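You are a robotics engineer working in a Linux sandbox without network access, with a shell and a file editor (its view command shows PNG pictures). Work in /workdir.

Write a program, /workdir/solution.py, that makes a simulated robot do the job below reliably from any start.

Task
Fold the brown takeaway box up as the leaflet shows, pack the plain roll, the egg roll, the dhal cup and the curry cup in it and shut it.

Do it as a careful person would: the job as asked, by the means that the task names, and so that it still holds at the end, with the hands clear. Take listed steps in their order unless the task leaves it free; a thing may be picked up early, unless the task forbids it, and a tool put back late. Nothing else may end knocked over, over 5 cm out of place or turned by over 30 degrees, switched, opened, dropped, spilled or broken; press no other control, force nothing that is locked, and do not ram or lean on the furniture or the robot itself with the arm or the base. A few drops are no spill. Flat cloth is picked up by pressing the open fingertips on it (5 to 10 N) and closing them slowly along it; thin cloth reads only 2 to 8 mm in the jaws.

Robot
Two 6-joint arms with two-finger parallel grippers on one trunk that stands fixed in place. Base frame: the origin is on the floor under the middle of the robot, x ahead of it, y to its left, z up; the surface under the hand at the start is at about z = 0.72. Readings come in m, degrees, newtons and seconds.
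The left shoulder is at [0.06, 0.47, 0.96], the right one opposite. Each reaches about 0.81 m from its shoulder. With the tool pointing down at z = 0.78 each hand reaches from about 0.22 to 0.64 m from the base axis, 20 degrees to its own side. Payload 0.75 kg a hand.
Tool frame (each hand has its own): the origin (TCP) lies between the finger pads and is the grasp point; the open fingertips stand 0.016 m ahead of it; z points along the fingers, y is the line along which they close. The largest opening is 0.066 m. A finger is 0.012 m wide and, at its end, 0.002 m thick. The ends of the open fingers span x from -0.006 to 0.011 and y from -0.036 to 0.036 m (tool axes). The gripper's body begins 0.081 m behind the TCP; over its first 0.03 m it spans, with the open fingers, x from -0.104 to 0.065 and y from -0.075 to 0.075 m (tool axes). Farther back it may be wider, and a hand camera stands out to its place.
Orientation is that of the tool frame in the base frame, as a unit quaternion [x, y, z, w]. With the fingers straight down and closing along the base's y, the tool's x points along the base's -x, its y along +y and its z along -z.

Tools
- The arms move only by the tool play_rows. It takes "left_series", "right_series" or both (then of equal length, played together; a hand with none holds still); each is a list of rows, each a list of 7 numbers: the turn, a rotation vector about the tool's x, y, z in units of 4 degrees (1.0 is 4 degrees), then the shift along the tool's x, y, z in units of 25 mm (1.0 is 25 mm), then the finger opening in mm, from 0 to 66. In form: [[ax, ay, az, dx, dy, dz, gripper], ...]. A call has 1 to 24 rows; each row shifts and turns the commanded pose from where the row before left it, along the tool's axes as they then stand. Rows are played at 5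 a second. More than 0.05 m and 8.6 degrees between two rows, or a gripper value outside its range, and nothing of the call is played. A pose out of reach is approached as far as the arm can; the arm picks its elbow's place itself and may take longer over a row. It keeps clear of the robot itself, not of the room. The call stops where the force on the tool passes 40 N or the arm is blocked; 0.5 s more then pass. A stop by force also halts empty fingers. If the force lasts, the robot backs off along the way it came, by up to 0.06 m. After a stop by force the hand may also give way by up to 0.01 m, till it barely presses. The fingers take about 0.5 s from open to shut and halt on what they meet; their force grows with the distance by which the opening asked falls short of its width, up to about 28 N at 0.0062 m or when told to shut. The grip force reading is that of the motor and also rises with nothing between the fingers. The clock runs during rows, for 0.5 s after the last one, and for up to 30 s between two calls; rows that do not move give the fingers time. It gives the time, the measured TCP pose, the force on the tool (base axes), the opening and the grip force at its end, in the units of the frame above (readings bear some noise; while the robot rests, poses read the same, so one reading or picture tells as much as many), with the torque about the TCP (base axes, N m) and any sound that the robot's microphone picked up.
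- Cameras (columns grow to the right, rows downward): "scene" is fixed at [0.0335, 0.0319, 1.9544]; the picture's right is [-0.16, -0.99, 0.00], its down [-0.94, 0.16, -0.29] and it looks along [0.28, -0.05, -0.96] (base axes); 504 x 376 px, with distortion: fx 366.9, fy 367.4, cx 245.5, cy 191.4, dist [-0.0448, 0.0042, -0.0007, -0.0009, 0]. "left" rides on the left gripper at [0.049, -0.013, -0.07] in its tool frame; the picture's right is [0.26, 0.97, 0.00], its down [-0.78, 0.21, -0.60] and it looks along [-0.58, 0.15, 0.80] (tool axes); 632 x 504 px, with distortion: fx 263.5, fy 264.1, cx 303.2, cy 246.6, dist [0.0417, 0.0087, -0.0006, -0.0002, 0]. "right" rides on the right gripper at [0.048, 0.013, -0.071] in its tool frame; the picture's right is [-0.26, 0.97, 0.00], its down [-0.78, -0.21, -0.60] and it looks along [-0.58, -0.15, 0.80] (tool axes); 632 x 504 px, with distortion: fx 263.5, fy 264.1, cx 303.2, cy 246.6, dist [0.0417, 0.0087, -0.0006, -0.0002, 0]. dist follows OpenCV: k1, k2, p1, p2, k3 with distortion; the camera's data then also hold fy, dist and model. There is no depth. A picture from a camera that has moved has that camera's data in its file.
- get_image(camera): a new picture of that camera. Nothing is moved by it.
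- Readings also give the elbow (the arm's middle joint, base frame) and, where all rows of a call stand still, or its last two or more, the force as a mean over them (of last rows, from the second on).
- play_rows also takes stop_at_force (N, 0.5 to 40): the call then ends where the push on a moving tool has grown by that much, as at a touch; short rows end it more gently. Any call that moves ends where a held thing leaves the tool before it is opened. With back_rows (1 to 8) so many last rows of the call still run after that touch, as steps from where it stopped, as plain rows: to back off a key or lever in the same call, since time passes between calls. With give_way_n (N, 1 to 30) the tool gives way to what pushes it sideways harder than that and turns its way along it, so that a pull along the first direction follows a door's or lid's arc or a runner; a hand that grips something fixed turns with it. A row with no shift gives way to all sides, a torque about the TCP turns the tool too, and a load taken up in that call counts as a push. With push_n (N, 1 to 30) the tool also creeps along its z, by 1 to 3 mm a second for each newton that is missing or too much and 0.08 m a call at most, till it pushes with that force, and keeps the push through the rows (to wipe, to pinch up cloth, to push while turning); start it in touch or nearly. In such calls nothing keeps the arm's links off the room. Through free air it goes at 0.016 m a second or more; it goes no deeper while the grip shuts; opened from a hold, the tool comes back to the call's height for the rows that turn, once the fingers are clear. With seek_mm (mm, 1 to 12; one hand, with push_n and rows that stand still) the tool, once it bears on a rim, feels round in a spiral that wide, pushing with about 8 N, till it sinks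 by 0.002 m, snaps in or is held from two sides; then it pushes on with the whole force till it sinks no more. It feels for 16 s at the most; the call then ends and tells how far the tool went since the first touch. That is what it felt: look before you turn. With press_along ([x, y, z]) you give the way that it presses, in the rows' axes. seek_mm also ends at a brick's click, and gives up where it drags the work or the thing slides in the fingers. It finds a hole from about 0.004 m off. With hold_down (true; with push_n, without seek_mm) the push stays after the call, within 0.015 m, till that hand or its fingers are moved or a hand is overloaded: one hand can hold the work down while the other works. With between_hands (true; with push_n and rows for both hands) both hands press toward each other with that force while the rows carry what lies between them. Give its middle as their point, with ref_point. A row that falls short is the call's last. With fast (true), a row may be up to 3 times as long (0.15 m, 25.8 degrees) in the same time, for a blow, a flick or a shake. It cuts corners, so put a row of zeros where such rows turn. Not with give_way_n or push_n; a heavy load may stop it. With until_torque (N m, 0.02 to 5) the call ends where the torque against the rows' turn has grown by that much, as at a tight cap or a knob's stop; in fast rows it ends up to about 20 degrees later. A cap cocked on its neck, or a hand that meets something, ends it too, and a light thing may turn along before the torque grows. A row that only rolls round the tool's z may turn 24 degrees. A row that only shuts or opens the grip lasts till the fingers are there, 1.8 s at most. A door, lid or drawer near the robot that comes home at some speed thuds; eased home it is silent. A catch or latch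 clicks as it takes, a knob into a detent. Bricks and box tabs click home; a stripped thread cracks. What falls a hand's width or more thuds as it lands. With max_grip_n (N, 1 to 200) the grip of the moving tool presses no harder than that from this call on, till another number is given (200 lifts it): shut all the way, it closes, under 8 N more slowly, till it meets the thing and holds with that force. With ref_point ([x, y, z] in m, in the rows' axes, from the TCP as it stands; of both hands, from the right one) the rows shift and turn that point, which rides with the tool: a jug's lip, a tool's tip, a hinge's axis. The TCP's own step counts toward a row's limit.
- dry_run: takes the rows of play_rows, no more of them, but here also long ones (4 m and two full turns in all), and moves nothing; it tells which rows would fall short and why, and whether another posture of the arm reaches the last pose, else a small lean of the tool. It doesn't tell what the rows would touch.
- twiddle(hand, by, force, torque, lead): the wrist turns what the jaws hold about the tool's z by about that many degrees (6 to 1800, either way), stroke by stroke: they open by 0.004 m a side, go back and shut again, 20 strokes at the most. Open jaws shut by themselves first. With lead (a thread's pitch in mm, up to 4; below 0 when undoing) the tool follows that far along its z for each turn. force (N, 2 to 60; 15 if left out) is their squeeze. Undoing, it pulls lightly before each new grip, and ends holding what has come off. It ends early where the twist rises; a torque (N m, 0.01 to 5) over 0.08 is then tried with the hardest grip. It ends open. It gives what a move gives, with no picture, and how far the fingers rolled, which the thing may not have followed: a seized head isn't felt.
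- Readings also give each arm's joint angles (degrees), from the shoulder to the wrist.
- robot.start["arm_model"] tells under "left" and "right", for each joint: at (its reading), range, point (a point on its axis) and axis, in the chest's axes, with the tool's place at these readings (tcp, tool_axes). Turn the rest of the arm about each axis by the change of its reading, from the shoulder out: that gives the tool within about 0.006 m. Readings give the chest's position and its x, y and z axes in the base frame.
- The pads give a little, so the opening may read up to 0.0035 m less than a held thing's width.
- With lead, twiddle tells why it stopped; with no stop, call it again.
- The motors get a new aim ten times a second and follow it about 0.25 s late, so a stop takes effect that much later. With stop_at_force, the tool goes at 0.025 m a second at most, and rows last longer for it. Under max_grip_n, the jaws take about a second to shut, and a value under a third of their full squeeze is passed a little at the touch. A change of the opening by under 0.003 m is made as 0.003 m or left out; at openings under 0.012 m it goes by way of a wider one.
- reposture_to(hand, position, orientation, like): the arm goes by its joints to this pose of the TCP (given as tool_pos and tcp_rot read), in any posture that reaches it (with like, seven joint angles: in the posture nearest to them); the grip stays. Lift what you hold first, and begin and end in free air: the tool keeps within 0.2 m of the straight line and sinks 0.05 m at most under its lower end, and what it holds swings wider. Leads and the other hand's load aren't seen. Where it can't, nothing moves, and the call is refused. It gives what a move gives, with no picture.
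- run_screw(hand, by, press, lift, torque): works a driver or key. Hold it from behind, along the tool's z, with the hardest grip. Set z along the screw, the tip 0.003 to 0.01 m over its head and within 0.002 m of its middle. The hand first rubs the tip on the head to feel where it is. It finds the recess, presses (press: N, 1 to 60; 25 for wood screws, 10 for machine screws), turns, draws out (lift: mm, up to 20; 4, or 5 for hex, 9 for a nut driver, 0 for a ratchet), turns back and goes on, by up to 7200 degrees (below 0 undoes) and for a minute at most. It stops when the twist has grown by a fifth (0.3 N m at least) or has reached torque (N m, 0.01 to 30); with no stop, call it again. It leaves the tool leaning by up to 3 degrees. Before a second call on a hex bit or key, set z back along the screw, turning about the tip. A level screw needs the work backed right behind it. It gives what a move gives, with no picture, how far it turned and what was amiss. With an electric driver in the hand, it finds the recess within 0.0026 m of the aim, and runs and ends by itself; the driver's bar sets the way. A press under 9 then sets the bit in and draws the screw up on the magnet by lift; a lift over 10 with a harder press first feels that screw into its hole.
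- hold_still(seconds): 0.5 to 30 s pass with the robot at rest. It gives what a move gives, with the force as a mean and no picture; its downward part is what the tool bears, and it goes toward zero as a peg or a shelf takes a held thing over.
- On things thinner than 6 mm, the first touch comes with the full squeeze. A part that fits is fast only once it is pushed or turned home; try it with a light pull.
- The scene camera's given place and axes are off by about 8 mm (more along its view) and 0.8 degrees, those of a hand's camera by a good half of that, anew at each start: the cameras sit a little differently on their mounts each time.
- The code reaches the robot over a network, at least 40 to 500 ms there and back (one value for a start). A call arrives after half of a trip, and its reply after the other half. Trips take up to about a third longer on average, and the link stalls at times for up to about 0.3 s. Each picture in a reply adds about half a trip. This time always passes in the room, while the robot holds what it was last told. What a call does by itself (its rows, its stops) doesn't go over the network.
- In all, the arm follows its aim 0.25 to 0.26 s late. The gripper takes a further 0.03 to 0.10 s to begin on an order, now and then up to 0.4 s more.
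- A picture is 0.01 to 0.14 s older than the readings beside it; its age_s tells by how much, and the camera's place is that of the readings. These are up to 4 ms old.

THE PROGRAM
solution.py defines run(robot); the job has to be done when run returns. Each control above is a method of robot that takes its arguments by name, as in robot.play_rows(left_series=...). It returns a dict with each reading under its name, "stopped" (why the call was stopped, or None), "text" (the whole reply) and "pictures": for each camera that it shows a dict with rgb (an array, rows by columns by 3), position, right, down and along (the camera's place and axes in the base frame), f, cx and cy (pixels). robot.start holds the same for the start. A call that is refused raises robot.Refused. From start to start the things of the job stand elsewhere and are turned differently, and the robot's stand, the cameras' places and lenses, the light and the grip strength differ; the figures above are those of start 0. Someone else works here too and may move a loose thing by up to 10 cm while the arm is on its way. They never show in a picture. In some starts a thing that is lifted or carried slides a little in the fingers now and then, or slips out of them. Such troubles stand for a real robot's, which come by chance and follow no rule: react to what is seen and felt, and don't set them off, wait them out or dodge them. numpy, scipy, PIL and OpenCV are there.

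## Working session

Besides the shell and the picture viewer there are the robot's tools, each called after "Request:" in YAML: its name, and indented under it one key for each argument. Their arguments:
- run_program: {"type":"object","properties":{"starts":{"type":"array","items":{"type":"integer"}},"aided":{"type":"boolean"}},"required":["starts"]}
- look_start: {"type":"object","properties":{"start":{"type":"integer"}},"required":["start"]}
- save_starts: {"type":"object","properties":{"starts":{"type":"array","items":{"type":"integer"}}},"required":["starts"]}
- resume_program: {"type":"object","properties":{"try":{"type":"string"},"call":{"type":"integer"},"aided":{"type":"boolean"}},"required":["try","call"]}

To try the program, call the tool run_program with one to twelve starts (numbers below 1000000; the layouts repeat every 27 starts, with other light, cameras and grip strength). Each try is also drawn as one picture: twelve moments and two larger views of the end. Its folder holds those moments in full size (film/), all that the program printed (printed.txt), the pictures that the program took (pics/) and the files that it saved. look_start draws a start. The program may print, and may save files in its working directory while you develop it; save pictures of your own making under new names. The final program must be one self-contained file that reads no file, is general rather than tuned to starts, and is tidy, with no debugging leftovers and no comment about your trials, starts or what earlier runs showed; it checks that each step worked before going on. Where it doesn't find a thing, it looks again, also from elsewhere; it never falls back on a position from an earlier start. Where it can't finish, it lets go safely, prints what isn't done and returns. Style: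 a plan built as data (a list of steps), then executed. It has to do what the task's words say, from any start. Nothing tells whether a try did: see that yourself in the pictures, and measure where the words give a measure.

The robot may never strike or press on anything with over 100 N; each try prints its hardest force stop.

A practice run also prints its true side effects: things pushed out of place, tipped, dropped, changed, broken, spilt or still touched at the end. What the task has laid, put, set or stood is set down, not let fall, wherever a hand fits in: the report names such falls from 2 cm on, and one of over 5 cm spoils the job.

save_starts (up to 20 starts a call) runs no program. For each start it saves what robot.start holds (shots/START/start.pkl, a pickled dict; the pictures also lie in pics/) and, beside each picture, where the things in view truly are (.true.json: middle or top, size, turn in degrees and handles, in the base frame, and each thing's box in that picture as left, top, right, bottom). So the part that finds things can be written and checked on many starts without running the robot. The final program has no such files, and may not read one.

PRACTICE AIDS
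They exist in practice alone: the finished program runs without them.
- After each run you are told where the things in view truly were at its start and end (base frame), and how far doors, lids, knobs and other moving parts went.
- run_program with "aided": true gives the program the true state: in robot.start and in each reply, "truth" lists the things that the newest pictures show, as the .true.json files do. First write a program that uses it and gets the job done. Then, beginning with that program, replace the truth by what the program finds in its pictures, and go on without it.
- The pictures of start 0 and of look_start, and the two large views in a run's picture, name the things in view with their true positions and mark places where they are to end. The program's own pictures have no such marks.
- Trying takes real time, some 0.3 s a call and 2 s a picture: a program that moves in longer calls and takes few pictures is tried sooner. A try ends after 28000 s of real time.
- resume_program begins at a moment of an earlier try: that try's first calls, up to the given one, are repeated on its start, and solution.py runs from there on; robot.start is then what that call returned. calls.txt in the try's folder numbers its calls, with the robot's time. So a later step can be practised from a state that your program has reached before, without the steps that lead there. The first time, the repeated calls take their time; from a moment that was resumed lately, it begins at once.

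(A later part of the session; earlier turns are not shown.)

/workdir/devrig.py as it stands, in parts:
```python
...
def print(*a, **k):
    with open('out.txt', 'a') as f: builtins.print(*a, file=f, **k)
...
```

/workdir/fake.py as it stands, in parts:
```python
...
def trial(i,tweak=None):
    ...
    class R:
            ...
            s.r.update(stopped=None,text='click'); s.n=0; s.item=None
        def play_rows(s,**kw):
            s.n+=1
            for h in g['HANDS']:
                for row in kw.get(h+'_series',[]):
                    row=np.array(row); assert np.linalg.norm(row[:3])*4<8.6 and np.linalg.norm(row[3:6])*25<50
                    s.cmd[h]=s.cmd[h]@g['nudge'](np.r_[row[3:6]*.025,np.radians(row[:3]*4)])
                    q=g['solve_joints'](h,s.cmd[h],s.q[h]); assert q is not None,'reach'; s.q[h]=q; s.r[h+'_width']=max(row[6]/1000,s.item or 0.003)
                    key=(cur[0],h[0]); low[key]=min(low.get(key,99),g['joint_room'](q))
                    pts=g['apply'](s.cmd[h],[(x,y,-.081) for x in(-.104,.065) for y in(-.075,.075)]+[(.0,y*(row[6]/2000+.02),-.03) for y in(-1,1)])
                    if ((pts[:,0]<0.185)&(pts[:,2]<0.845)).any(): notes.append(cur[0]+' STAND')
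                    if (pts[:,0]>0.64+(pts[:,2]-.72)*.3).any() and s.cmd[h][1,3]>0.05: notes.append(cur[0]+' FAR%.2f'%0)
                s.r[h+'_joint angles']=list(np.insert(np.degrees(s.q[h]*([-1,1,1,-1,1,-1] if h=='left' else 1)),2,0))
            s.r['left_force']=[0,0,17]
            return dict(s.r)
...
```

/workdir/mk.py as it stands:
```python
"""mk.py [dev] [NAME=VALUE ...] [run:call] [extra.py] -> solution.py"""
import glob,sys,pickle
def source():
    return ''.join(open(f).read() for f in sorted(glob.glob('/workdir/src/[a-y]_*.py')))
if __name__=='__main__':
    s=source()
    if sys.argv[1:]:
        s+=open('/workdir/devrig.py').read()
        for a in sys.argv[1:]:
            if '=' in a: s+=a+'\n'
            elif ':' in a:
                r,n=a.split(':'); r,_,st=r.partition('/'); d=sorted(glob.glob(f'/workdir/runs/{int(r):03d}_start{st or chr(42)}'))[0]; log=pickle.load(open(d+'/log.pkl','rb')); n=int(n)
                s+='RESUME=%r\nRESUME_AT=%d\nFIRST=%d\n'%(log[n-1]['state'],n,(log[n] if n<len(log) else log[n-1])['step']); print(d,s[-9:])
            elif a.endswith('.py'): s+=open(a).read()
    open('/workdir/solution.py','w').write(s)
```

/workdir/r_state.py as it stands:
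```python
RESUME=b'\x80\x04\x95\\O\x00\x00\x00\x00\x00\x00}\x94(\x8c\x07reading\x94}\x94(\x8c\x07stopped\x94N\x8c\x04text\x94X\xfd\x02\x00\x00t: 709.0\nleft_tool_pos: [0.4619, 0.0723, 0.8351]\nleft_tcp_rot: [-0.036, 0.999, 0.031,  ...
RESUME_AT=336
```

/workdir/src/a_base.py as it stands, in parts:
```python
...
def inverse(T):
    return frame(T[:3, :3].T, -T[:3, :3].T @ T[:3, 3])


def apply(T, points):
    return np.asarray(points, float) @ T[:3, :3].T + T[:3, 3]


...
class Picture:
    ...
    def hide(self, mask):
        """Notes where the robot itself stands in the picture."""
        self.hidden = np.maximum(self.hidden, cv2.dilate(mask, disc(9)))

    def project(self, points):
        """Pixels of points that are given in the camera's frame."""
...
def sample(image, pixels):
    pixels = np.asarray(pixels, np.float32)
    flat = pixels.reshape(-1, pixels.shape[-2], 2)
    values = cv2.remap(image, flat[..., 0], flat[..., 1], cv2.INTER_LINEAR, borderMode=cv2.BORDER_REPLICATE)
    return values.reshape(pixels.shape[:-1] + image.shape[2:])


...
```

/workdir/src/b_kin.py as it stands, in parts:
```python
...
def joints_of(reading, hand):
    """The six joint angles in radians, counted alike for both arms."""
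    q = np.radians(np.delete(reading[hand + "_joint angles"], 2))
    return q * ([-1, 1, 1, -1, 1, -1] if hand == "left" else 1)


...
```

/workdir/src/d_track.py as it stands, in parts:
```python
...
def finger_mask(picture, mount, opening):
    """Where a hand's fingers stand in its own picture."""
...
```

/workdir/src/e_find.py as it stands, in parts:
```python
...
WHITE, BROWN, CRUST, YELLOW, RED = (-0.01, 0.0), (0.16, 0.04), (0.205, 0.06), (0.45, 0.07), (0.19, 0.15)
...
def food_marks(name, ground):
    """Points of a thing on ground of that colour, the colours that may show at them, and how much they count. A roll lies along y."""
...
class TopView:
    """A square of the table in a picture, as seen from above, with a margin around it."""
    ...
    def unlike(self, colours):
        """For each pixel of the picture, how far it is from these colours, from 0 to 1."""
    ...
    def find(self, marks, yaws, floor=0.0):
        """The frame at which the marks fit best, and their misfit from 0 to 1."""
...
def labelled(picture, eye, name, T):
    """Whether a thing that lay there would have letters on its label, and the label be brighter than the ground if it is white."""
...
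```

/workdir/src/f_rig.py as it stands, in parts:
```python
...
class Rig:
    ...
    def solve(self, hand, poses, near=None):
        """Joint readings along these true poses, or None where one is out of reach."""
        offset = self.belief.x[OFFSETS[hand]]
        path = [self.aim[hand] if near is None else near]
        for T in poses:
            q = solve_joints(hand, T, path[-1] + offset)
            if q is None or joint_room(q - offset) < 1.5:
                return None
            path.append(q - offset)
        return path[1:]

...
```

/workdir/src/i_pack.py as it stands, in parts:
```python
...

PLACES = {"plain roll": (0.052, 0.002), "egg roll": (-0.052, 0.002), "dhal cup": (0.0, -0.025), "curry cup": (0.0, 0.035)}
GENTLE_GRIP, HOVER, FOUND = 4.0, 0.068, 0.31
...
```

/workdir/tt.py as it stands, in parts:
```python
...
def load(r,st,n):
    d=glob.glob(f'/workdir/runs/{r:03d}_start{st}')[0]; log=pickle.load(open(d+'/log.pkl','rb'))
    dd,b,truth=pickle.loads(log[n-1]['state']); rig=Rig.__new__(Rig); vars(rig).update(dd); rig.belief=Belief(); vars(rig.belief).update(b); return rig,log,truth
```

View /workdir/v/a.png

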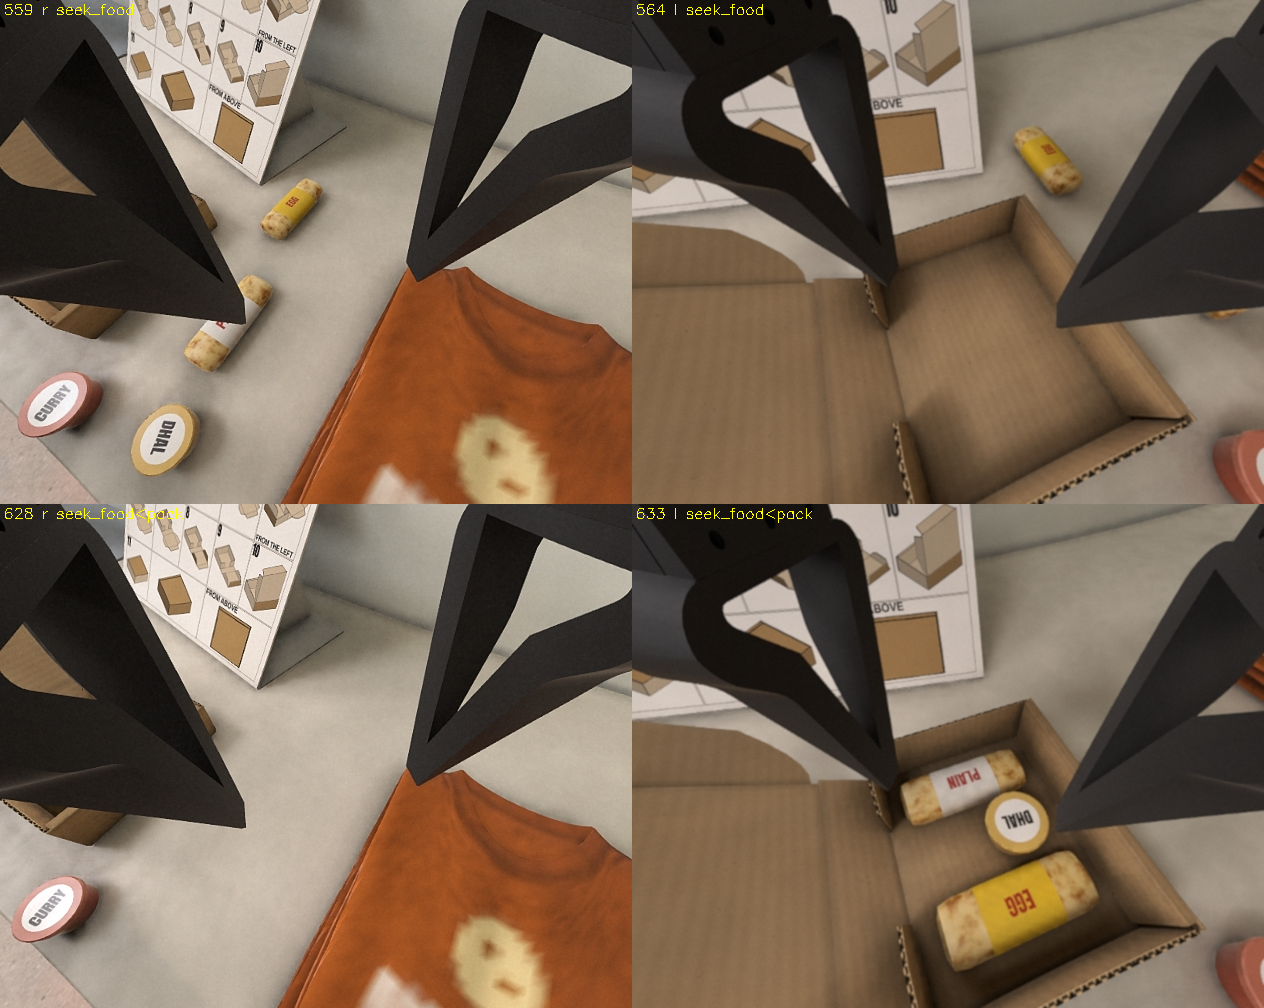

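```bash
cd /workdir && cat tt.py && cat > a_.py <<'E'
from tt import *
import tt
rig,log,truth=load(78,46,559)
e=log[558]
p=Picture(e['pic']); p.joints=e['q']; p.tints=rig.tints['right']; p.hide(finger_mask(p,rig.belief.mounts['right'],0.066))
eye=rig.eye('right',p)
view=TopView(p,eye,(0.28,0.09),0.03,height=0.022,margin=0.07)
marks=food_marks('curry cup',WHITE)
T,m=view.find(marks,[0]); print(T[:3,3],m,labelled(p,eye,'curry cup',T))
for pts,c,w in marks:
    px=p.project(apply(inverse(eye)@T,pts)); print(w,sample(view.unlike(c),px[None]).mean(),np.median(sample(view.colours,px[None])[0],axis=0),np.median(sample(p.grey,px[None])))
E
python3 a_.py
```

```text
import mk,numpy as np,pickle,glob
g={}; exec(mk.source(),g); globals().update(g)
def load(r,st,n):
    d=glob.glob(f'/workdir/runs/{r:03d}_start{st}')[0]; log=pickle.load(open(d+'/log.pkl','rb'))
    dd,b,truth=pickle.loads(log[n-1]['state']); rig=Rig.__new__(Rig); vars(rig).update(dd); rig.belief=Belief(); vars(rig.belief).update(b); return rig,log,truth
[0.2768 0.0886 0.72  ] 0.4341293513774872 True
0.3 0.26893148 [-0.05934618 -0.01904996] 221.70245
0.5 0.626104 [0.09856477 0.10166977] 155.70526
0.2 0.20198955 [0.0039404  0.01313007] 161.19368
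```

```bash
cd /workdir && python3 sm.py 78/30 c590-726 'travel|park' | cut -c1-170 | grep -E "LOOK|==|:|>>" | head -60
```

```text
#590 LOOK l m0.56 at 403,234,28 err 5,-7,-1.5 RBE=91(90)? RLW=92(18)?
#590 LOOK l m0.57 BAD at 403,235,28 err 5,-6,-1.3 RBE=89(90) RLW=86(18)
== 18 move the box away from the left shoulder (after #590, 2029s)
#592 LOOK l m0.57 at 403,233,28 err 5,-8,-1.5 RBE=91(90)? RLW=92(18)?
#597 LOOK l m0.55 BAD at 444,285,0 err 4,-9,-0.6 RBE=91(90) RLW=92(18)
#600 LOOK l m0.53 BAD at 444,288,1 err 4,-6,-0.4 RBE=96(90) RLW=87(18)
#600 LOOK l m0.53 BAD at 444,288,1 err 4,-6,-0.4 RBE=96(90) RLW=87(18)
move the box away from the left shoulder: the box does not show as it should
#604 LOOK s m0.95 at 444,286,1 err 4,-8,0.3 RBE=91(90)? RLW=75(18)
== 18 move the box away from the left shoulder (after #604, 2075s)
== 19 fold the left lid wing up (after #604, 2075s)
#606 LOOK l m1.00 at 444,287,1 err 4,-7,0.1 RBE=91(90)? RLW=76(18)
#614 LOOK l m1.00 at 444,288,1 err 3,-6,-0.5 RBE=91(90)? RLW=76(18)? LLW=4(6)
#622 LOOK l m0.98 at 454,287,-0 err 4,-6,-0.5 RBE=91(90)? RLW=76(18)? LLW=29(31)
#630 LOOK l m1.00 at 455,288,-1 err 4,-6,-0.6 RBE=91(90)? RLW=76(18)? LLW=51(52)
#638 LOOK l m0.98 at 456,289,-0 err 5,-6,-0.3 RBE=91(90)? LBE=85(86)? RLW=76(18)? LLW=67(68)
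#646 LOOK l m0.98 at 453,288,-1 err 1,-7,-0.8 RBE=91(90)? LBE=85(86)? RLW=76(18)? LLW=97(96)
== 20 fold the lid flap up (after #646, 2234s)
#648 LOOK l m0.82 at 453,288,-1 err 1,-7,-0.8 RBE=91(90)? LBE=85(86)? RLW=76(18)?
#656 LOOK l m0.75 BAD at 457,277,1 err 0,-8,-1.1 RBE=91(90) LBE=85(86) RLW=75(18) LF=3(4)
#658 LOOK l m0.62 at 459,276,1 err 2,-9,-0.9 RBE=91(90)? LBE=85(86)? RLW=76(18)? LF=4(4)
#658 LOOK l m0.76 at 458,276,1 err 1,-9,-0.8 RBE=91(90)? LBE=85(86)? RLW=76(18)?
#667 LOOK l m0.72 BAD at 462,273,3 err -5,-2,-0.8 RBE=91(90) LBE=85(86) RLW=78(18) LF=45(26)
#669 LOOK l m0.64 at 469,265,3 err 2,-10,-0.7 RBE=91(90)? LBE=85(86)? RLW=58(18) LF=24(26)
#669 LOOK l m0.77 at 468,266,3 err 1,-9,-0.7 RBE=91(90)? LBE=85(86)?
#678 LOOK l m0.67 BAD at 469,253,5 err -6,-3,-1.2 RBE=91(90) LBE=85(86) RLW=57(19) LF=35(10)
#680 LOOK l m0.66 at 476,246,5 err 1,-10,-1.2 RBE=91(90)? LBE=85(86)? LF=16(10)
#680 LOOK l m0.84 at 476,247,5 err 1,-9,-1.0 RBE=91(90)? LBE=85(86)?
#689 LOOK l m0.90 at 485,242,7 err 1,-6,-0.4 RBE=91(90)? LBE=85(86)? RLW=53(19) LF=36(32)
#697 LOOK l m0.89 at 486,239,7 err 0,-7,-1.0 RBE=91(90)? LBE=85(86)? RLW=53(19) LF=39(32)
#705 LOOK l m0.87 at 490,237,7 err 3,-7,-0.8 RBE=91(90)? LBE=85(86)? RLW=53(19) LF=55(53)
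== 21 set the box square (after #705, 2497s)
#708 LOOK l m0.48 BAD at 488,236,7 err 1,-8,-0.9 RBE=91(90) LBE=85(86)
#708 LOOK l m0.48 BAD at 488,236,7 err 1,-8,-0.9 RBE=91(90) LBE=85(86)
set the box square: the box does not show as it should
#714 LOOK s m0.98 at 493,239,8 err 6,-5,0.1 RBE=91(90)? LBE=85(86)? RLW=51(19)
== 21 set the box square (after #714, 2529s)
#717 LOOK l m0.47 BAD at 493,239,8 err 6,-5,-0.1 RBE=91(90) LBE=85(86)
#717 LOOK l m0.47 BAD at 493,239,8 err 6,-5,-0.1 RBE=91(90) LBE=85(86)
set the box square: the box does not show as it should
#723 LOOK s m0.98 at 493,238,8 err 6,-6,0.2 RBE=91(90)? LBE=85(86)? RLW=51(19)
== 21 set the box square (after #723, 2555s)
#726 LOOK l m0.48 BAD at 493,238,8 err 6,-6,0.1 RBE=91(90) LBE=85(86)
#726 LOOK l m0.47 BAD at 493,239,8 err 6,-5,0.0 RBE=91(90) LBE=85(86)
!! <run_path>.Trouble: the box does not show as it should
== end (after #726, 2568s) RS=89 LS=89 RFE=90 LFE=90 RBE=90 LBE=86 FW=90 WT=80 IW=99 BW=-0 lid=0 RLW=19 LLW=96 LF=53
```

```bash
cd /workdir && cat ov.py; python3 ov.py 2 1 78/30:592 78/30:600 78/30:658 78/30:708
```

```text
"""ov.py cols scale run/start:call[:fit][t] ... : refit logged looks and draw the outline (green matched, red not); t = with true angles"""
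import sys,copy
from tt import *
import tt
def refit(spec):
    a=spec.rstrip('t').split(':'); r,st=map(int,a[0].split('/')); n=int(a[1]); k=int(a[2]) if len(a)>2 else 0
    rig,log,tr=load(r,st,n); e=log[n-1]; before,moved,reach=e['fits'][k]; w=Belief(); vars(w).update(copy.deepcopy(before)); p=Picture(e['pic']); c=e['cam']
    if c!='scene': p.hide(finger_mask(p,w.mounts[c],rig.width(c)))
    true={k:tr.get('brown takeaway box '+k,{}).get('now',np.nan) for k in CREASES}
    if spec.endswith('t'):
        for k,v in true.items():
            if v==v: w.expect(k,v,2)
        moved={}
    for k in moved:
        if 'side' in k and len(moved)>1: w.expect(k,w.angles()[k],7)
    got=[]; f=Sight.fit
    def fit(s,*a):
        m=f(s,*a)
        if a[0][-1]==3: got.append((m,s))
        return m
    Sight.fit=fit; w.see_box(c,p,e['q'],reach,0); Sight.fit=f
    m,s=max(got,key=lambda x:x[0]); return p,s,m,true,c
if __name__=='__main__':
    cols,sc=int(sys.argv[1]),float(sys.argv[2]); ims=[]
    for spec in sys.argv[3:]:
        p,s,m,true,c=refit(spec); o=s.outline(s.x,EDGE_PANEL>=0); im=cv2.resize(np.clip(p.rgb,0,255).astype(np.uint8)[:,:,::-1],None,fx=sc,fy=sc,interpolation=cv2.INTER_CUBIC)
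        ev=o.evidence(np.arange(-2,2.1,.5)).max(axis=1)
        for at,v,fl in zip(o.at,ev,o.fluted): cv2.circle(im,tuple(((at+.5)*sc).astype(int)),2,((255,255,0) if fl else (0,255,0)) if v>.4 else ((255,0,255) if fl else (0,0,255)),-1)
        if c!='scene': im=cv2.rotate(im,cv2.ROTATE_180)
        A=s.belief.angles(s.x); print(spec,'m%.2f'%m,len(ev),*['%s=%.0f(%.0f)'%(k,A[k],v) for k,v in true.items() if abs(A[k]-v)>3]); cv2.putText(im,spec,(3,14),0,.5,(0,255,255),1); ims.append(im)
    h=max(i.shape[0] for i in ims); w=max(i.shape[1] for i in ims); M=np.zeros((-(-len(ims)//cols)*h,cols*w,3),np.uint8)
    for k,i in enumerate(ims): M[k//cols*h:k//cols*h+i.shape[0],k%cols*w:k%cols*w+i.shape[1]]=i
    cv2.imwrite('/workdir/v/a.png',M)
78/30:592 m0.56 128 right lid wing=92(18)
78/30:600 m0.64 311 right lid wing=92(18)
78/30:658 m0.68 447 right lid wing=61(18)
78/30:708 m0.52 147 right lid wing=52(19)
```

View /workdir/v/a.png

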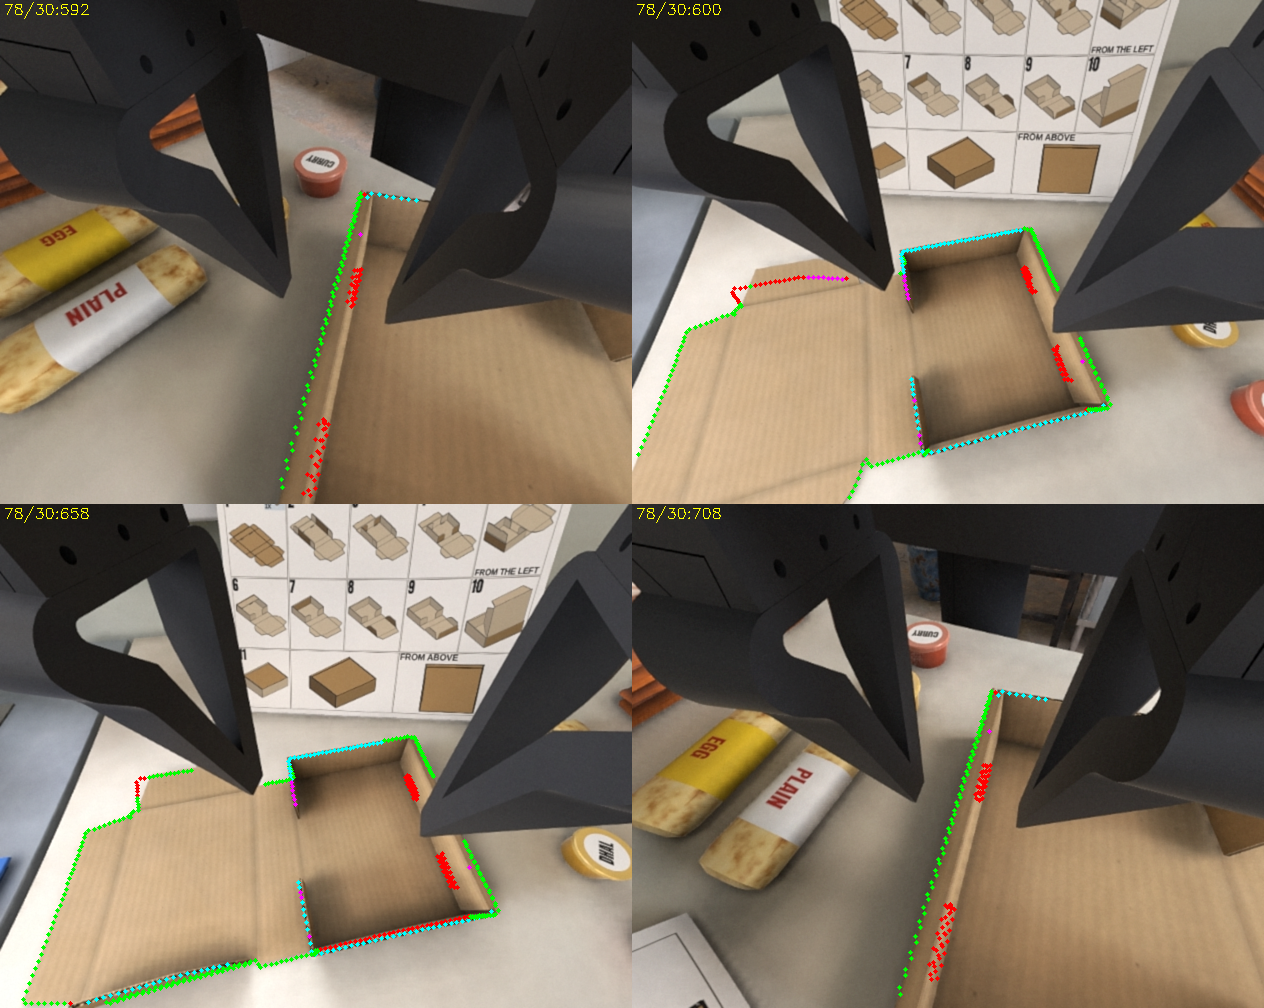

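```bash
cd /workdir && tail -32 runs/078_start41/out.txt | cut -c1-220 | head -22; cat > a_.py <<'E'
from tt import *
log=pickle.load(open('runs/078_start41/log.pkl','rb'))
for n in range(len(log)-5,len(log)):
    e=log[n]
    if e['kind']=='play_rows':
        print(n+1,e['tag'],list(e['kw']),np.degrees(joints_of(e['r'],'right')).round(),e['r']['right_tool_pos'],[l for l in e['r']['text'].split('\n') if 'reach' in l])
import glob,re,collections
c=collections.Counter()
for f in glob.glob('runs/07[5-8]*/out.txt'):
    for l in open(f):
        if 'out of reach' in l and l.startswith('#'): print(f,l[:60],l[l.index('>>'):][:120].strip())
E
python3 a_.py
```

```text
#778 travel<shut_lid r -39,-83,121 e-1,0,-1 F1,1,2 w66.0/0 |
#779 LOOK r m0.88 at 426,171,0 err -6,3,0.4 RBE=77(90)? LBE=85(90)? WT=80(75) lid=94(95)
#780 travel<park r 6,-136,249 e0,0,0 F-7,-6,-2 w66.0/0 | >> right hand out of reach, approached as far as the arm can: row 4 (row 4: the arm is stretched; short by 0.006 
shut the lid: a move was stopped: out of reach, approached as far as the arm can: row 4 (row 4: the arm is stretched; short by 0.006 m and 0.0 degrees)
shut the lid: the right hand does not reach there
#781 let_go<recover l -96,411,268 e-2,0,2 F4,1,0 w65.5/0 |
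shut the lid: the right hand does not reach there
#782 let_go<recover l -96,411,268 e-2,0,2 F4,1,0 w65.5/0 |
shut the lid: the right hand does not reach there
#783 let_go<recover l -96,411,268 e-2,0,2 F2,1,1 w65.5/0 |
Traceback (most recent call last):
  File "solution.py", line 2143, in run
    try: test(Rig(SPY)) if 'test' in globals() else _run(SPY)
                                                    ~~~~^^^^^
  File "solution.py", line 2045, in run
    let_go(rig)
    ~~~~~~^^^^^
  File "solution.py", line 1996, in let_go
    rig.grip(hand, opening, max_grip_n=200)
    ~~~~~~~~^^^^^^^^^^^^^^^^^^^^^^^^^^^^^^^
  File "solution.py", line 927, in grip
    self.play(hand, [self.aimed(hand)] * rows, opening, **options)
780 travel<park ['right_series'] [52. 54. 18.  3. 88. -6.] [0.4399, 0.033, 0.9869] ['right hand out of reach, approached as far as the arm can: row 4 (row 4: the arm is stretched; short by 0.006 m and 0.0 degrees)']
781 let_go<recover ['left_series', 'max_grip_n'] [52. 55. 17.  3. 89. -6.] [0.4401, 0.0331, 0.9887] []
782 let_go<recover ['left_series', 'max_grip_n'] [52. 55. 17.  3. 89. -6.] [0.4402, 0.0332, 0.9888] []
783 let_go<recover ['left_series', 'max_grip_n'] [52. 55. 17.  3. 89. -6.] [0.4403, 0.0332, 0.9888] []
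784 let_go ['left_series', 'max_grip_n'] [52. 55. 17.  3. 89. -6.] [0.4404, 0.0332, 0.9888] []
runs/076_start0/out.txt #435 touch_down<land l -116,215,41 e0,0,0 F1,-1,2 w58.7/0 |  >> left hand out of reach, approached as far as the arm can: row 4 (row 4: the arm would meet the robot's body; s
runs/076_start0/out.txt #440 touch_down<land l -123,222,62 e0,0,0 F0,-1,3 w58.7/0 |  >> left hand out of reach, approached as far as the arm can: row 1 (row 1: the arm would meet the robot's body; s
runs/076_start0/out.txt #445 touch_down<land l -130,221,72 e0,0,0 F4,-1,-2 w58.7/0 | >> left hand out of reach, approached as far as the arm can: row 1 (row 1: the arm would meet the robot's body; s
runs/076_start0/out.txt #448 escape<fold_flap l -136,222,79 e0,0,0 F4,1,-2 w63.8/0 | >> left hand out of reach, approached as far as the arm can: row 2 (row 2: the arm would meet the robot's body; s
runs/076_start0/out.txt #460 touch_down<land l -113,221,32 e0,0,0 F1,1,3 w58.7/0 | > >> left hand out of reach, approached as far as the arm can: row 5 (row 5: the arm would meet the robot's body; s
runs/076_start0/out.txt #465 touch_down<land l -121,219,39 e0,0,0 F2,0,3 w59.0/0 | > >> left hand out of reach, approached as far as the arm can: row 3 (row 3: the arm would meet the robot's body; s
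runs/076_start0/out.txt #468 escape<fold_flap l -129,223,65 e0,0,0 F4,0,-2 w64.0/0 | >> left hand out of reach, approached as far as the arm can: row 2 (row 2: the arm would meet the robot's body; s
runs/078_start41/out.txt #780 travel<park r 6,-136,249 e0,0,0 F-7,-6,-2 w66.0/0 | >>  >> right hand out of reach, approached as far as the arm can: row 4 (row 4: the arm is stretched; short by 0.006
```

```bash
cd /workdir && for k in 39 41 48; do echo "-- $k"; grep -E "^== (8|9|10|15|16|22|23) |RBE=|LBE=" runs/078_start$k/out.txt | grep -vE "LOOK" | sed -E 's/^(#[0-9]+) ([a-z_<]+).*\|/\1 \2/' | cut -c1-110 | awk '/^==/{print; next} {printf "%s; ", $0} END{print ""}' | cut -c1-900; done
```

```text
-- 39
#65 work<draw RBE=-8 RFE=-8 RS=138; #66 draw<fold_flap RBE=-11 RFE=-11; #67 work<draw box=360,170,-9 RBE=0 RFE=0 RS=82; #115 work<draw box=422,241,-1 LBE=-3 LFE=-3 LS=135 >> stopped in row 15 (left hand): the held thing left the t; #116 work<draw LBE=-6 LFE=-6 LS=138; #117 draw<fold_flap LBE=-7 LFE=-7; #118 work<draw box=427,242,-1 LBE=0 LFE=0 LS=80; == 8 fold the right back ear in (after #189, 666s)
#195 draw_ear<fold_ear RBE=89 RS=89; #197 draw_ear<fold_ear box=428,248,-2 RBE=48 RS=82; #206 draw_ear<fold_ear box=429,250,-1 RBE=130; #207 draw_ear<fold_ear RBE=134; #208 draw_ear<fold_ear box=431,247,-2 RBE=78; == 9 fold the left back ear in (after #211, 738s)
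#217 draw_ear<fold_ear LBE=85 LS=89; #219 draw_ear<fold_ear box=431,243,-2 LBE=46 LS=80; #228 draw_ear<fold_ear LBE=130; #230 draw_ear<fold_ear box=430,238,-3 LBE=76; #239 draw_ear<fold_ear box=428,237,-3 LBE=142 LS=76; #241 draw_ear<fold_ear box=428,233,-3 LBE=94; #242 draw_ear<fold_ear LBE=85; == 10 check the front ears (after #244, 845s)
#269 tilt_box box=413,177,801,3,72 BW=-2 FW=70 LBE=88 LS=76; #271 tilt_box box=416,244,3 BW=0 FW=39 LBE=85 LS=79; == 15 check the back ears (after #399, 1302s)
== 16 set the box square (after #403, 1313s)
== 22 fold the back wall up (after #673, 2332s)
#678 tilt_back box=419,260,829,0,85 BW=62 IW=108 LBE=87 lid=22 RBE=87 WT=72 >> stopped in row 23 (left hand): ; #679 let_go<recover box=412,192,-3 BW=22 LBE=84 lid=13 RBE=80; == 22 fold the back wall up (after #683, 2366s)
#688 tilt_back box=420,264,805,-4,85 BW=82 LBE=89 RBE=89; #690 tilt_back box=410,189,-4 BW=34 IW=105 LBE=84 RBE=84; == 23 look for the food (after #696, 2434s)
#838 go<shut_lid LBE=90 lid=52 RBE=90; #851 shut_lid BW=90 LBE=92 RBE=92; #852 shut_lid BW=86 LBE=89 lid=79 LF=42 RBE=89 RLW=5; #855 travel<shut_lid BW=48 LBE=86 lid=51; == end (after #860, 2954s) RS=89 LS=89 RFE=90 LFE=90 RBE=89 LBE=86 FW=90 WT=74 IW=104 BW=48 lid=51 RLW=6 LLW=9

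-- 41
#83 work<draw RBE=-5 RFE=-5 RS=136 >> stopped in row 15 (left hand): the held thing left the tool; the command; #84 work<draw box=319,252,-15 RBE=-10 RFE=-10 RS=138; #85 draw<fold_flap RBE=-7 RFE=-7; #86 work<draw box=313,254,-16 RBE=0 RFE=0 RS=80; #135 work<draw box=427,245,-2 LBE=-8 LFE=-8 LS=139; #136 draw<fold_flap LBE=-10 LFE=-10; #137 work<draw box=432,247,-2 LBE=0 LFE=0 LS=82; == 8 fold the right back ear in (after #208, 679s)
#223 draw_ear<fold_ear RBE=87 RS=88; #224 draw_ear<fold_ear RBE=91; #225 draw_ear<fold_ear box=431,257,-3 RBE=49 RS=80; #234 draw_ear<fold_ear box=430,260,-3 RBE=131; #235 draw_ear<fold_ear RBE=134; #236 draw_ear<fold_ear box=432,257,-3 RBE=80; #237 draw_ear<fold_ear RBE=78; == 9 fold the left back ear in (after #239, 762s)
#245 draw_ear<fold_ear LBE=85 LS=91; #247 draw_ear<fold_ear box=434,251,-3 LBE=46 LS=82; #256 draw_ear<fold_ear box=430,249,-5 LBE=127; #258 draw_ear<fold_ear box=429,244,-5 LBE=74; #267 draw_ear<fold_ear box=422,240,-9 LBE=147; #269 draw_ear<fold_ear box=425,237,-8 LBE=94 LS=80; #270 draw_ear<fold_ear LBE=87; == 10 check the front ears (after #272, 870s)
#296 tilt_box box=424,244,-1 LBE=90 LS=88; #299 tilt_box box=422,241,-1 BW=0 FW=40 LBE=86 LS=80; == 15 check the back ears (after #374, 1158s)
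== 16 set the box square (after #378, 1170s)
== 22 fold the back wall up (after #609, 1988s)
#614 tilt_back box=430,289,823,-1,82 BW=60 IW=108 RBE=87 WT=73 >> stopped in row 23 (left hand): the force on ; #615 let_go<recover box=422,228,-4 BW=20 lid=12 RBE=79; == 22 fold the back wall up (after #619, 2020s)
#624 tilt_back box=433,302,803,-4,83 BW=83 LBE=89 RBE=89; #626 tilt_back box=421,227,-5 BW=35 IW=104 LBE=86 RBE=84 WT=75; == 23 look for the food (after #632, 2085s)
#757 go<shut_lid BW=78 lid=24 RBE=89; #760 go<shut_lid LBE=90 lid=48; == end (after #784, 2544s) RS=90 LS=90 RFE=90 LFE=90 RBE=90 LBE=90 FW=90 WT=75 IW=104 BW=88 lid=95 RLW=93 LLW=

-- 48
#66 work<draw box=365,275,4 RBE=-3 RFE=-3 RS=135 >> stopped in row 16 (left hand): the held thing left the too; #68 draw<fold_flap RBE=-9 RFE=-9 RS=139; #69 work<draw box=359,276,3 RBE=0 RFE=0 RS=81; #117 work<draw box=422,284,-2 LBE=-10 LFE=-10 LS=139 >> stopped in row 16 (left hand): the held thing left the; #119 draw<fold_flap LBE=-17 LFE=-17 LS=142; #120 work<draw box=425,286,-2 LBE=-5 LFE=-5 LS=84; == 8 fold the right back ear in (after #190, 697s)
#196 draw_ear<fold_ear box=421,296,0 RBE=87 RS=90; #197 draw_ear<fold_ear RBE=92; #198 draw_ear<fold_ear box=421,294,-1 RBE=50 RS=82; #207 draw_ear<fold_ear RBE=129; #208 draw_ear<fold_ear box=419,295,-1 RBE=134; #209 draw_ear<fold_ear box=422,292,-1 RBE=80; == 9 fold the left back ear in (after #212, 773s)
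#218 draw_ear<fold_ear box=420,292,-2 LBE=78 LS=91; #220 draw_ear<fold_ear box=423,285,-1 LBE=42 LS=85 RBE=78; #229 draw_ear<fold_ear box=419,281,-4 LBE=126; #231 draw_ear<fold_ear box=418,276,-4 LBE=74; #240 draw_ear<fold_ear box=413,273,-5 LBE=143 LS=80; #241 draw_ear<fold_ear LBE=147; #242 draw_ear<fold_ear box=417,273,-4 LBE=94 LS=78; #243 draw_ear<fold_ear LBE=87; == 10 check the front ears (after #245, 885s)
#263 tilt_box box=416,209,799,0,72 FW=71 LBE=89 LS=81 PR=555,43,733,79; #265 tilt_box box=422,274,-2 FW=39 LBE=87 LS=84; == 15 check the back ears (after #331, 1154s)
== 16 set the box square (after #335, 1165s)
== 22 fold the back wall up (after #672, 2535s)
#677 tilt_back box=426,326,822,-3,85 BW=67 IW=105 RBE=88 WT=75 >> stopped in row 22 (left hand): the force on ; #678 let_go<recover box=414,255,-6 BW=25 lid=10 RBE=81; == 22 fold the back wall up (after #682, 2571s)
#687 tilt_back box=429,330,804,-7,84 BW=83 RBE=89; #689 tilt_back box=413,259,-7 BW=33 IW=102 RBE=84 WT=77; == 23 look for the food (after #695, 2637s)
#805 go<shut_lid BW=90 lid=45 LF=61 RBE=90; #807 go<shut_lid LBE=90 lid=52; #823 shut_lid BW=89 LBE=92 RBE=92; #824 shut_lid LBE=90 lid=80 LF=38 RBE=90; #827 travel<shut_lid BW=48 LBE=87 lid=51; == end (after #832, 3117s) RS=89 LS=89 RFE=90 LFE=90 RBE=90 LBE=87 FW=90 WT=78 IW=102 BW=48 lid=51 RLW=4 LLW=9
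```

```bash
cd /workdir && python3 sm.py 78/31 s14 'travel|park' | grep -B8 -A6 "click" | cut -c1-200 | head -50; for k in 36 39; do python3 sm.py 78/$k s14 | grep -B6 -A2 "pinch_upright.*>>" | cut -c1-190; done
```

```text
#330 work<squeeze_front l 29,-58,28 e0,1,-2 F1,-2,5 w47.1/0 | FW=90 IW=20 LFE=92 RS=90 WT=98
#331 work<<lambda> l 29,-60,29 e0,1,-1 F4,-3,-2 w47.5/2 | box=407,204,0 IW=18
#332 work<<lambda> l 31,-68,37 e1,-3,2 F6,-7,-2 w47.1/1 | box=409,199,0 FW=87 IW=15 LFE=89 WT=95
#333 work<squeeze_front l 30,-68,31 e0,-5,9 F3,-5,4 w38.0/1 | box=408,201,0 IW=28 WT=97
#334 work<squeeze_front l 33,-72,27 e3,-5,13 F3,-5,2 w31.2/2 | box=410,202,0 IW=46
#335 work<squeeze_front l 36,-74,22 e0,0,0 F1,-1,2 w28.5/2 | box=412,201,1 IW=55 >> row 3 : the held thing left the tool
#336 work<squeeze_front l 35,-74,22 e5,-6,14 F-5,4,5 w28.5/2 |
#337 work<squeeze_front l 36,-78,22 e6,0,12 F-5,7,14 w8.4/30 | box=411,204,722,1,1 FW=90 IW=108 RS=88 WT=72
#338 work<squeeze_front l 36,-79,21 e0,0,0 F1,-1,2 w9.1/33 | IW=100 WT=80 >> heard: click, click >> row 4 : the force on the tool passed its limit at 44 N (the readings are from after the 
fold the wall top and the inner wall over: a move was stopped: row 4 : the force on the tool passed its limit at 44 N (the readings are from after the stop)
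#339 let_go<recover l 35,-77,20 e-1,2,-1 F2,-1,-1 w20.9/0 |
#340 let_go<recover l 32,-71,81 e-3,2,0 F0,0,-3 w20.9/0 |
#341 let_go<recover r -66,-167,255 e-2,-3,0 F-4,-4,0 w12.2/0 |
#345 LOOK s m0.99 at 416,201,-0 err 5,-3,-0.1 FW=85(90) WT=16(80)? IW=69(99)?
== 14 fold the wall top and the inner wall over (after #345, 1149s)
--
#391 work<squeeze_front l 34,-79,20 e4,-1,10 F-6,6,1 w8.4/33 | box=415,203,724,1,2
#392 work<squeeze_front l 34,-82,19 e4,-4,16 F-2,1,28 w8.7/33 | box=414,201,1
#393 work<squeeze_front l 33,-79,25 e3,-1,11 F-6,7,2 w8.4/33 | box=415,203,731,1,2
#394 work<squeeze_front l 31,-82,18 e1,-4,15 F-1,-1,29 w8.7/32 | box=413,200,0
#395 work<squeeze_front l 33,-80,25 e3,-2,11 F-6,6,1 w8.4/33 | box=412,203,729,0,2
#396 work<squeeze_front l 31,-83,19 e1,-5,17 F-1,0,28 w8.7/33 | box=411,200,0 IW=98 WT=83
#397 work<squeeze_front l 34,-79,25 e4,-1,10 F-6,6,2 w8.4/33 | box=410,203,729,0,2
#398 work<squeeze_front l 32,-78,121 e2,-1,11 F0,-1,-3 w66.1/0 | box=410,203,0
fold the wall top and the inner wall over: the tabs did not click
#399 let_go<recover l 32,-78,122 e2,-1,12 F-1,0,-3 w66.1/0 |
#400 let_go<recover l 31,-77,180 e1,1,10 F1,-1,-4 w66.1/0 |
#401 let_go<recover r -72,-171,262 e2,-3,4 F3,2,0 w12.2/0 |
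#405 LOOK s m0.99 at 416,200,-0 err 6,-3,-0.0 FW=85(90) WT=16(83)? IW=71(96)?
== 14 fold the wall top and the inner wall over (after #405, 1308s)
#407 LOOK l m0.83 BAD at 416,199,-1 err 6,-4,-0.6 LFE=83(90) FW=89(90) WT=22(83) IW=68(96)
--
#451 work<squeeze_front l 33,-80,20 e3,-2,10 F-6,6,1 w8.4/32 | box=412,200,723,0,1
#452 work<squeeze_front l 33,-81,19 e3,-3,16 F-1,0,31 w8.7/33 | box=412,198,0
#453 work<squeeze_front l 33,-80,24 e3,-2,10 F-7,7,2 w8.4/33 | box=412,199,727,0,2
#454 work<squeeze_front l 33,-82,21 e3,-4,18 F-1,-1,31 w8.7/33 | box=412,197,0
#455 work<squeeze_front l 33,-79,24 e3,-1,10 F-6,6,1 w8.4/33 | box=412,200,729,0,1
#456 work<squeeze_front l 30,-83,18 e0,-5,16 F-3,1,30 w8.7/33 | box=410,197,0 IW=95 WT=85
#457 work<squeeze_front l 33,-80,23 e3,-2,9 F-6,6,2 w8.4/33 | box=411,199,728,0,2
#458 work<squeeze_front l 31,-79,119 e1,-1,9 F0,0,-3 w66.1/0 | box=411,199,0
!! <run_path>.Trouble: the tabs did not click
== end (after #458, 1451s) RS=89 LS=91 RFE=90 LFE=90 RBE=78 LBE=85 FW=90 WT=85 IW=94 BW=-0 lid=0 RLW=0 LLW=0 LF=1

#310 travel<sweep_front r -74,-225,141 e-1,1,0 F-2,-2,2 w66.0/0 |
#311 LOOK r m0.93 at 408,204,-0 err 3,1,-0.1 FW=37(36)
#312 sweep_front<roll_over r -66,-204,109 e1,1,1 F1,1,3 w0.0/24 |
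#313 LOOK r m0.90 at 407,203,-0 err 2,0,-0.4
#314 touch_down<land l -110,9,14 e0,0,0 F-4,1,5 w40.1/0 |
#315 touch_down<land l -111,10,4 e1,-1,-1 F-4,4,16 w39.8/0 |
#316 work<pinch_upright l -98,9,4 e0,0,0 F1,-1,0 w3.4/2 | LS=92 >> row 6 : the force on the tool passed its limit at 40 N (the readings are from after the 
fold the wall top and the inner wall over: a move was stopped: row 6 : the force on the tool passed its limit at 40 N (the readings are from after the stop)
#317 let_go<recover l -100,9,5 e-2,0,1 F0,-1,-1 w15.3/0 | box=407,202,1 LS=82
#286 travel<sweep_front r -69,-227,137 e0,0,-1 F0,1,2 w66.1/0 |
#287 LOOK r m0.82 at 416,204,1 err 5,-1,-0.1 FW=39(38)
#288 sweep_front<roll_over r -66,-206,110 e1,0,0 F1,0,3 w0.0/26 |
#289 LOOK r m0.92 at 414,204,1 err 3,-1,-0.5 RFE=81(84)
#290 touch_down<land l -109,8,15 e1,-1,0 F-3,2,3 w39.5/0 |
#291 touch_down<land l -111,11,4 e1,1,0 F0,-2,13 w39.9/1 |
#292 work<pinch_upright l -101,12,4 e0,0,0 F-1,1,2 w2.4/20 | box=408,206,1 LS=92 >> row 6 : the force on the tool passed its limit at 40 N (the readings are from after the 
fold the wall top and the inner wall over: a move was stopped: row 6 : the force on the tool passed its limit at 40 N (the readings are from after the stop)
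#293 let_go<recover l -102,11,5 e-1,-1,1 F2,-2,-1 w14.3/0 | box=412,205,1 LS=81
```

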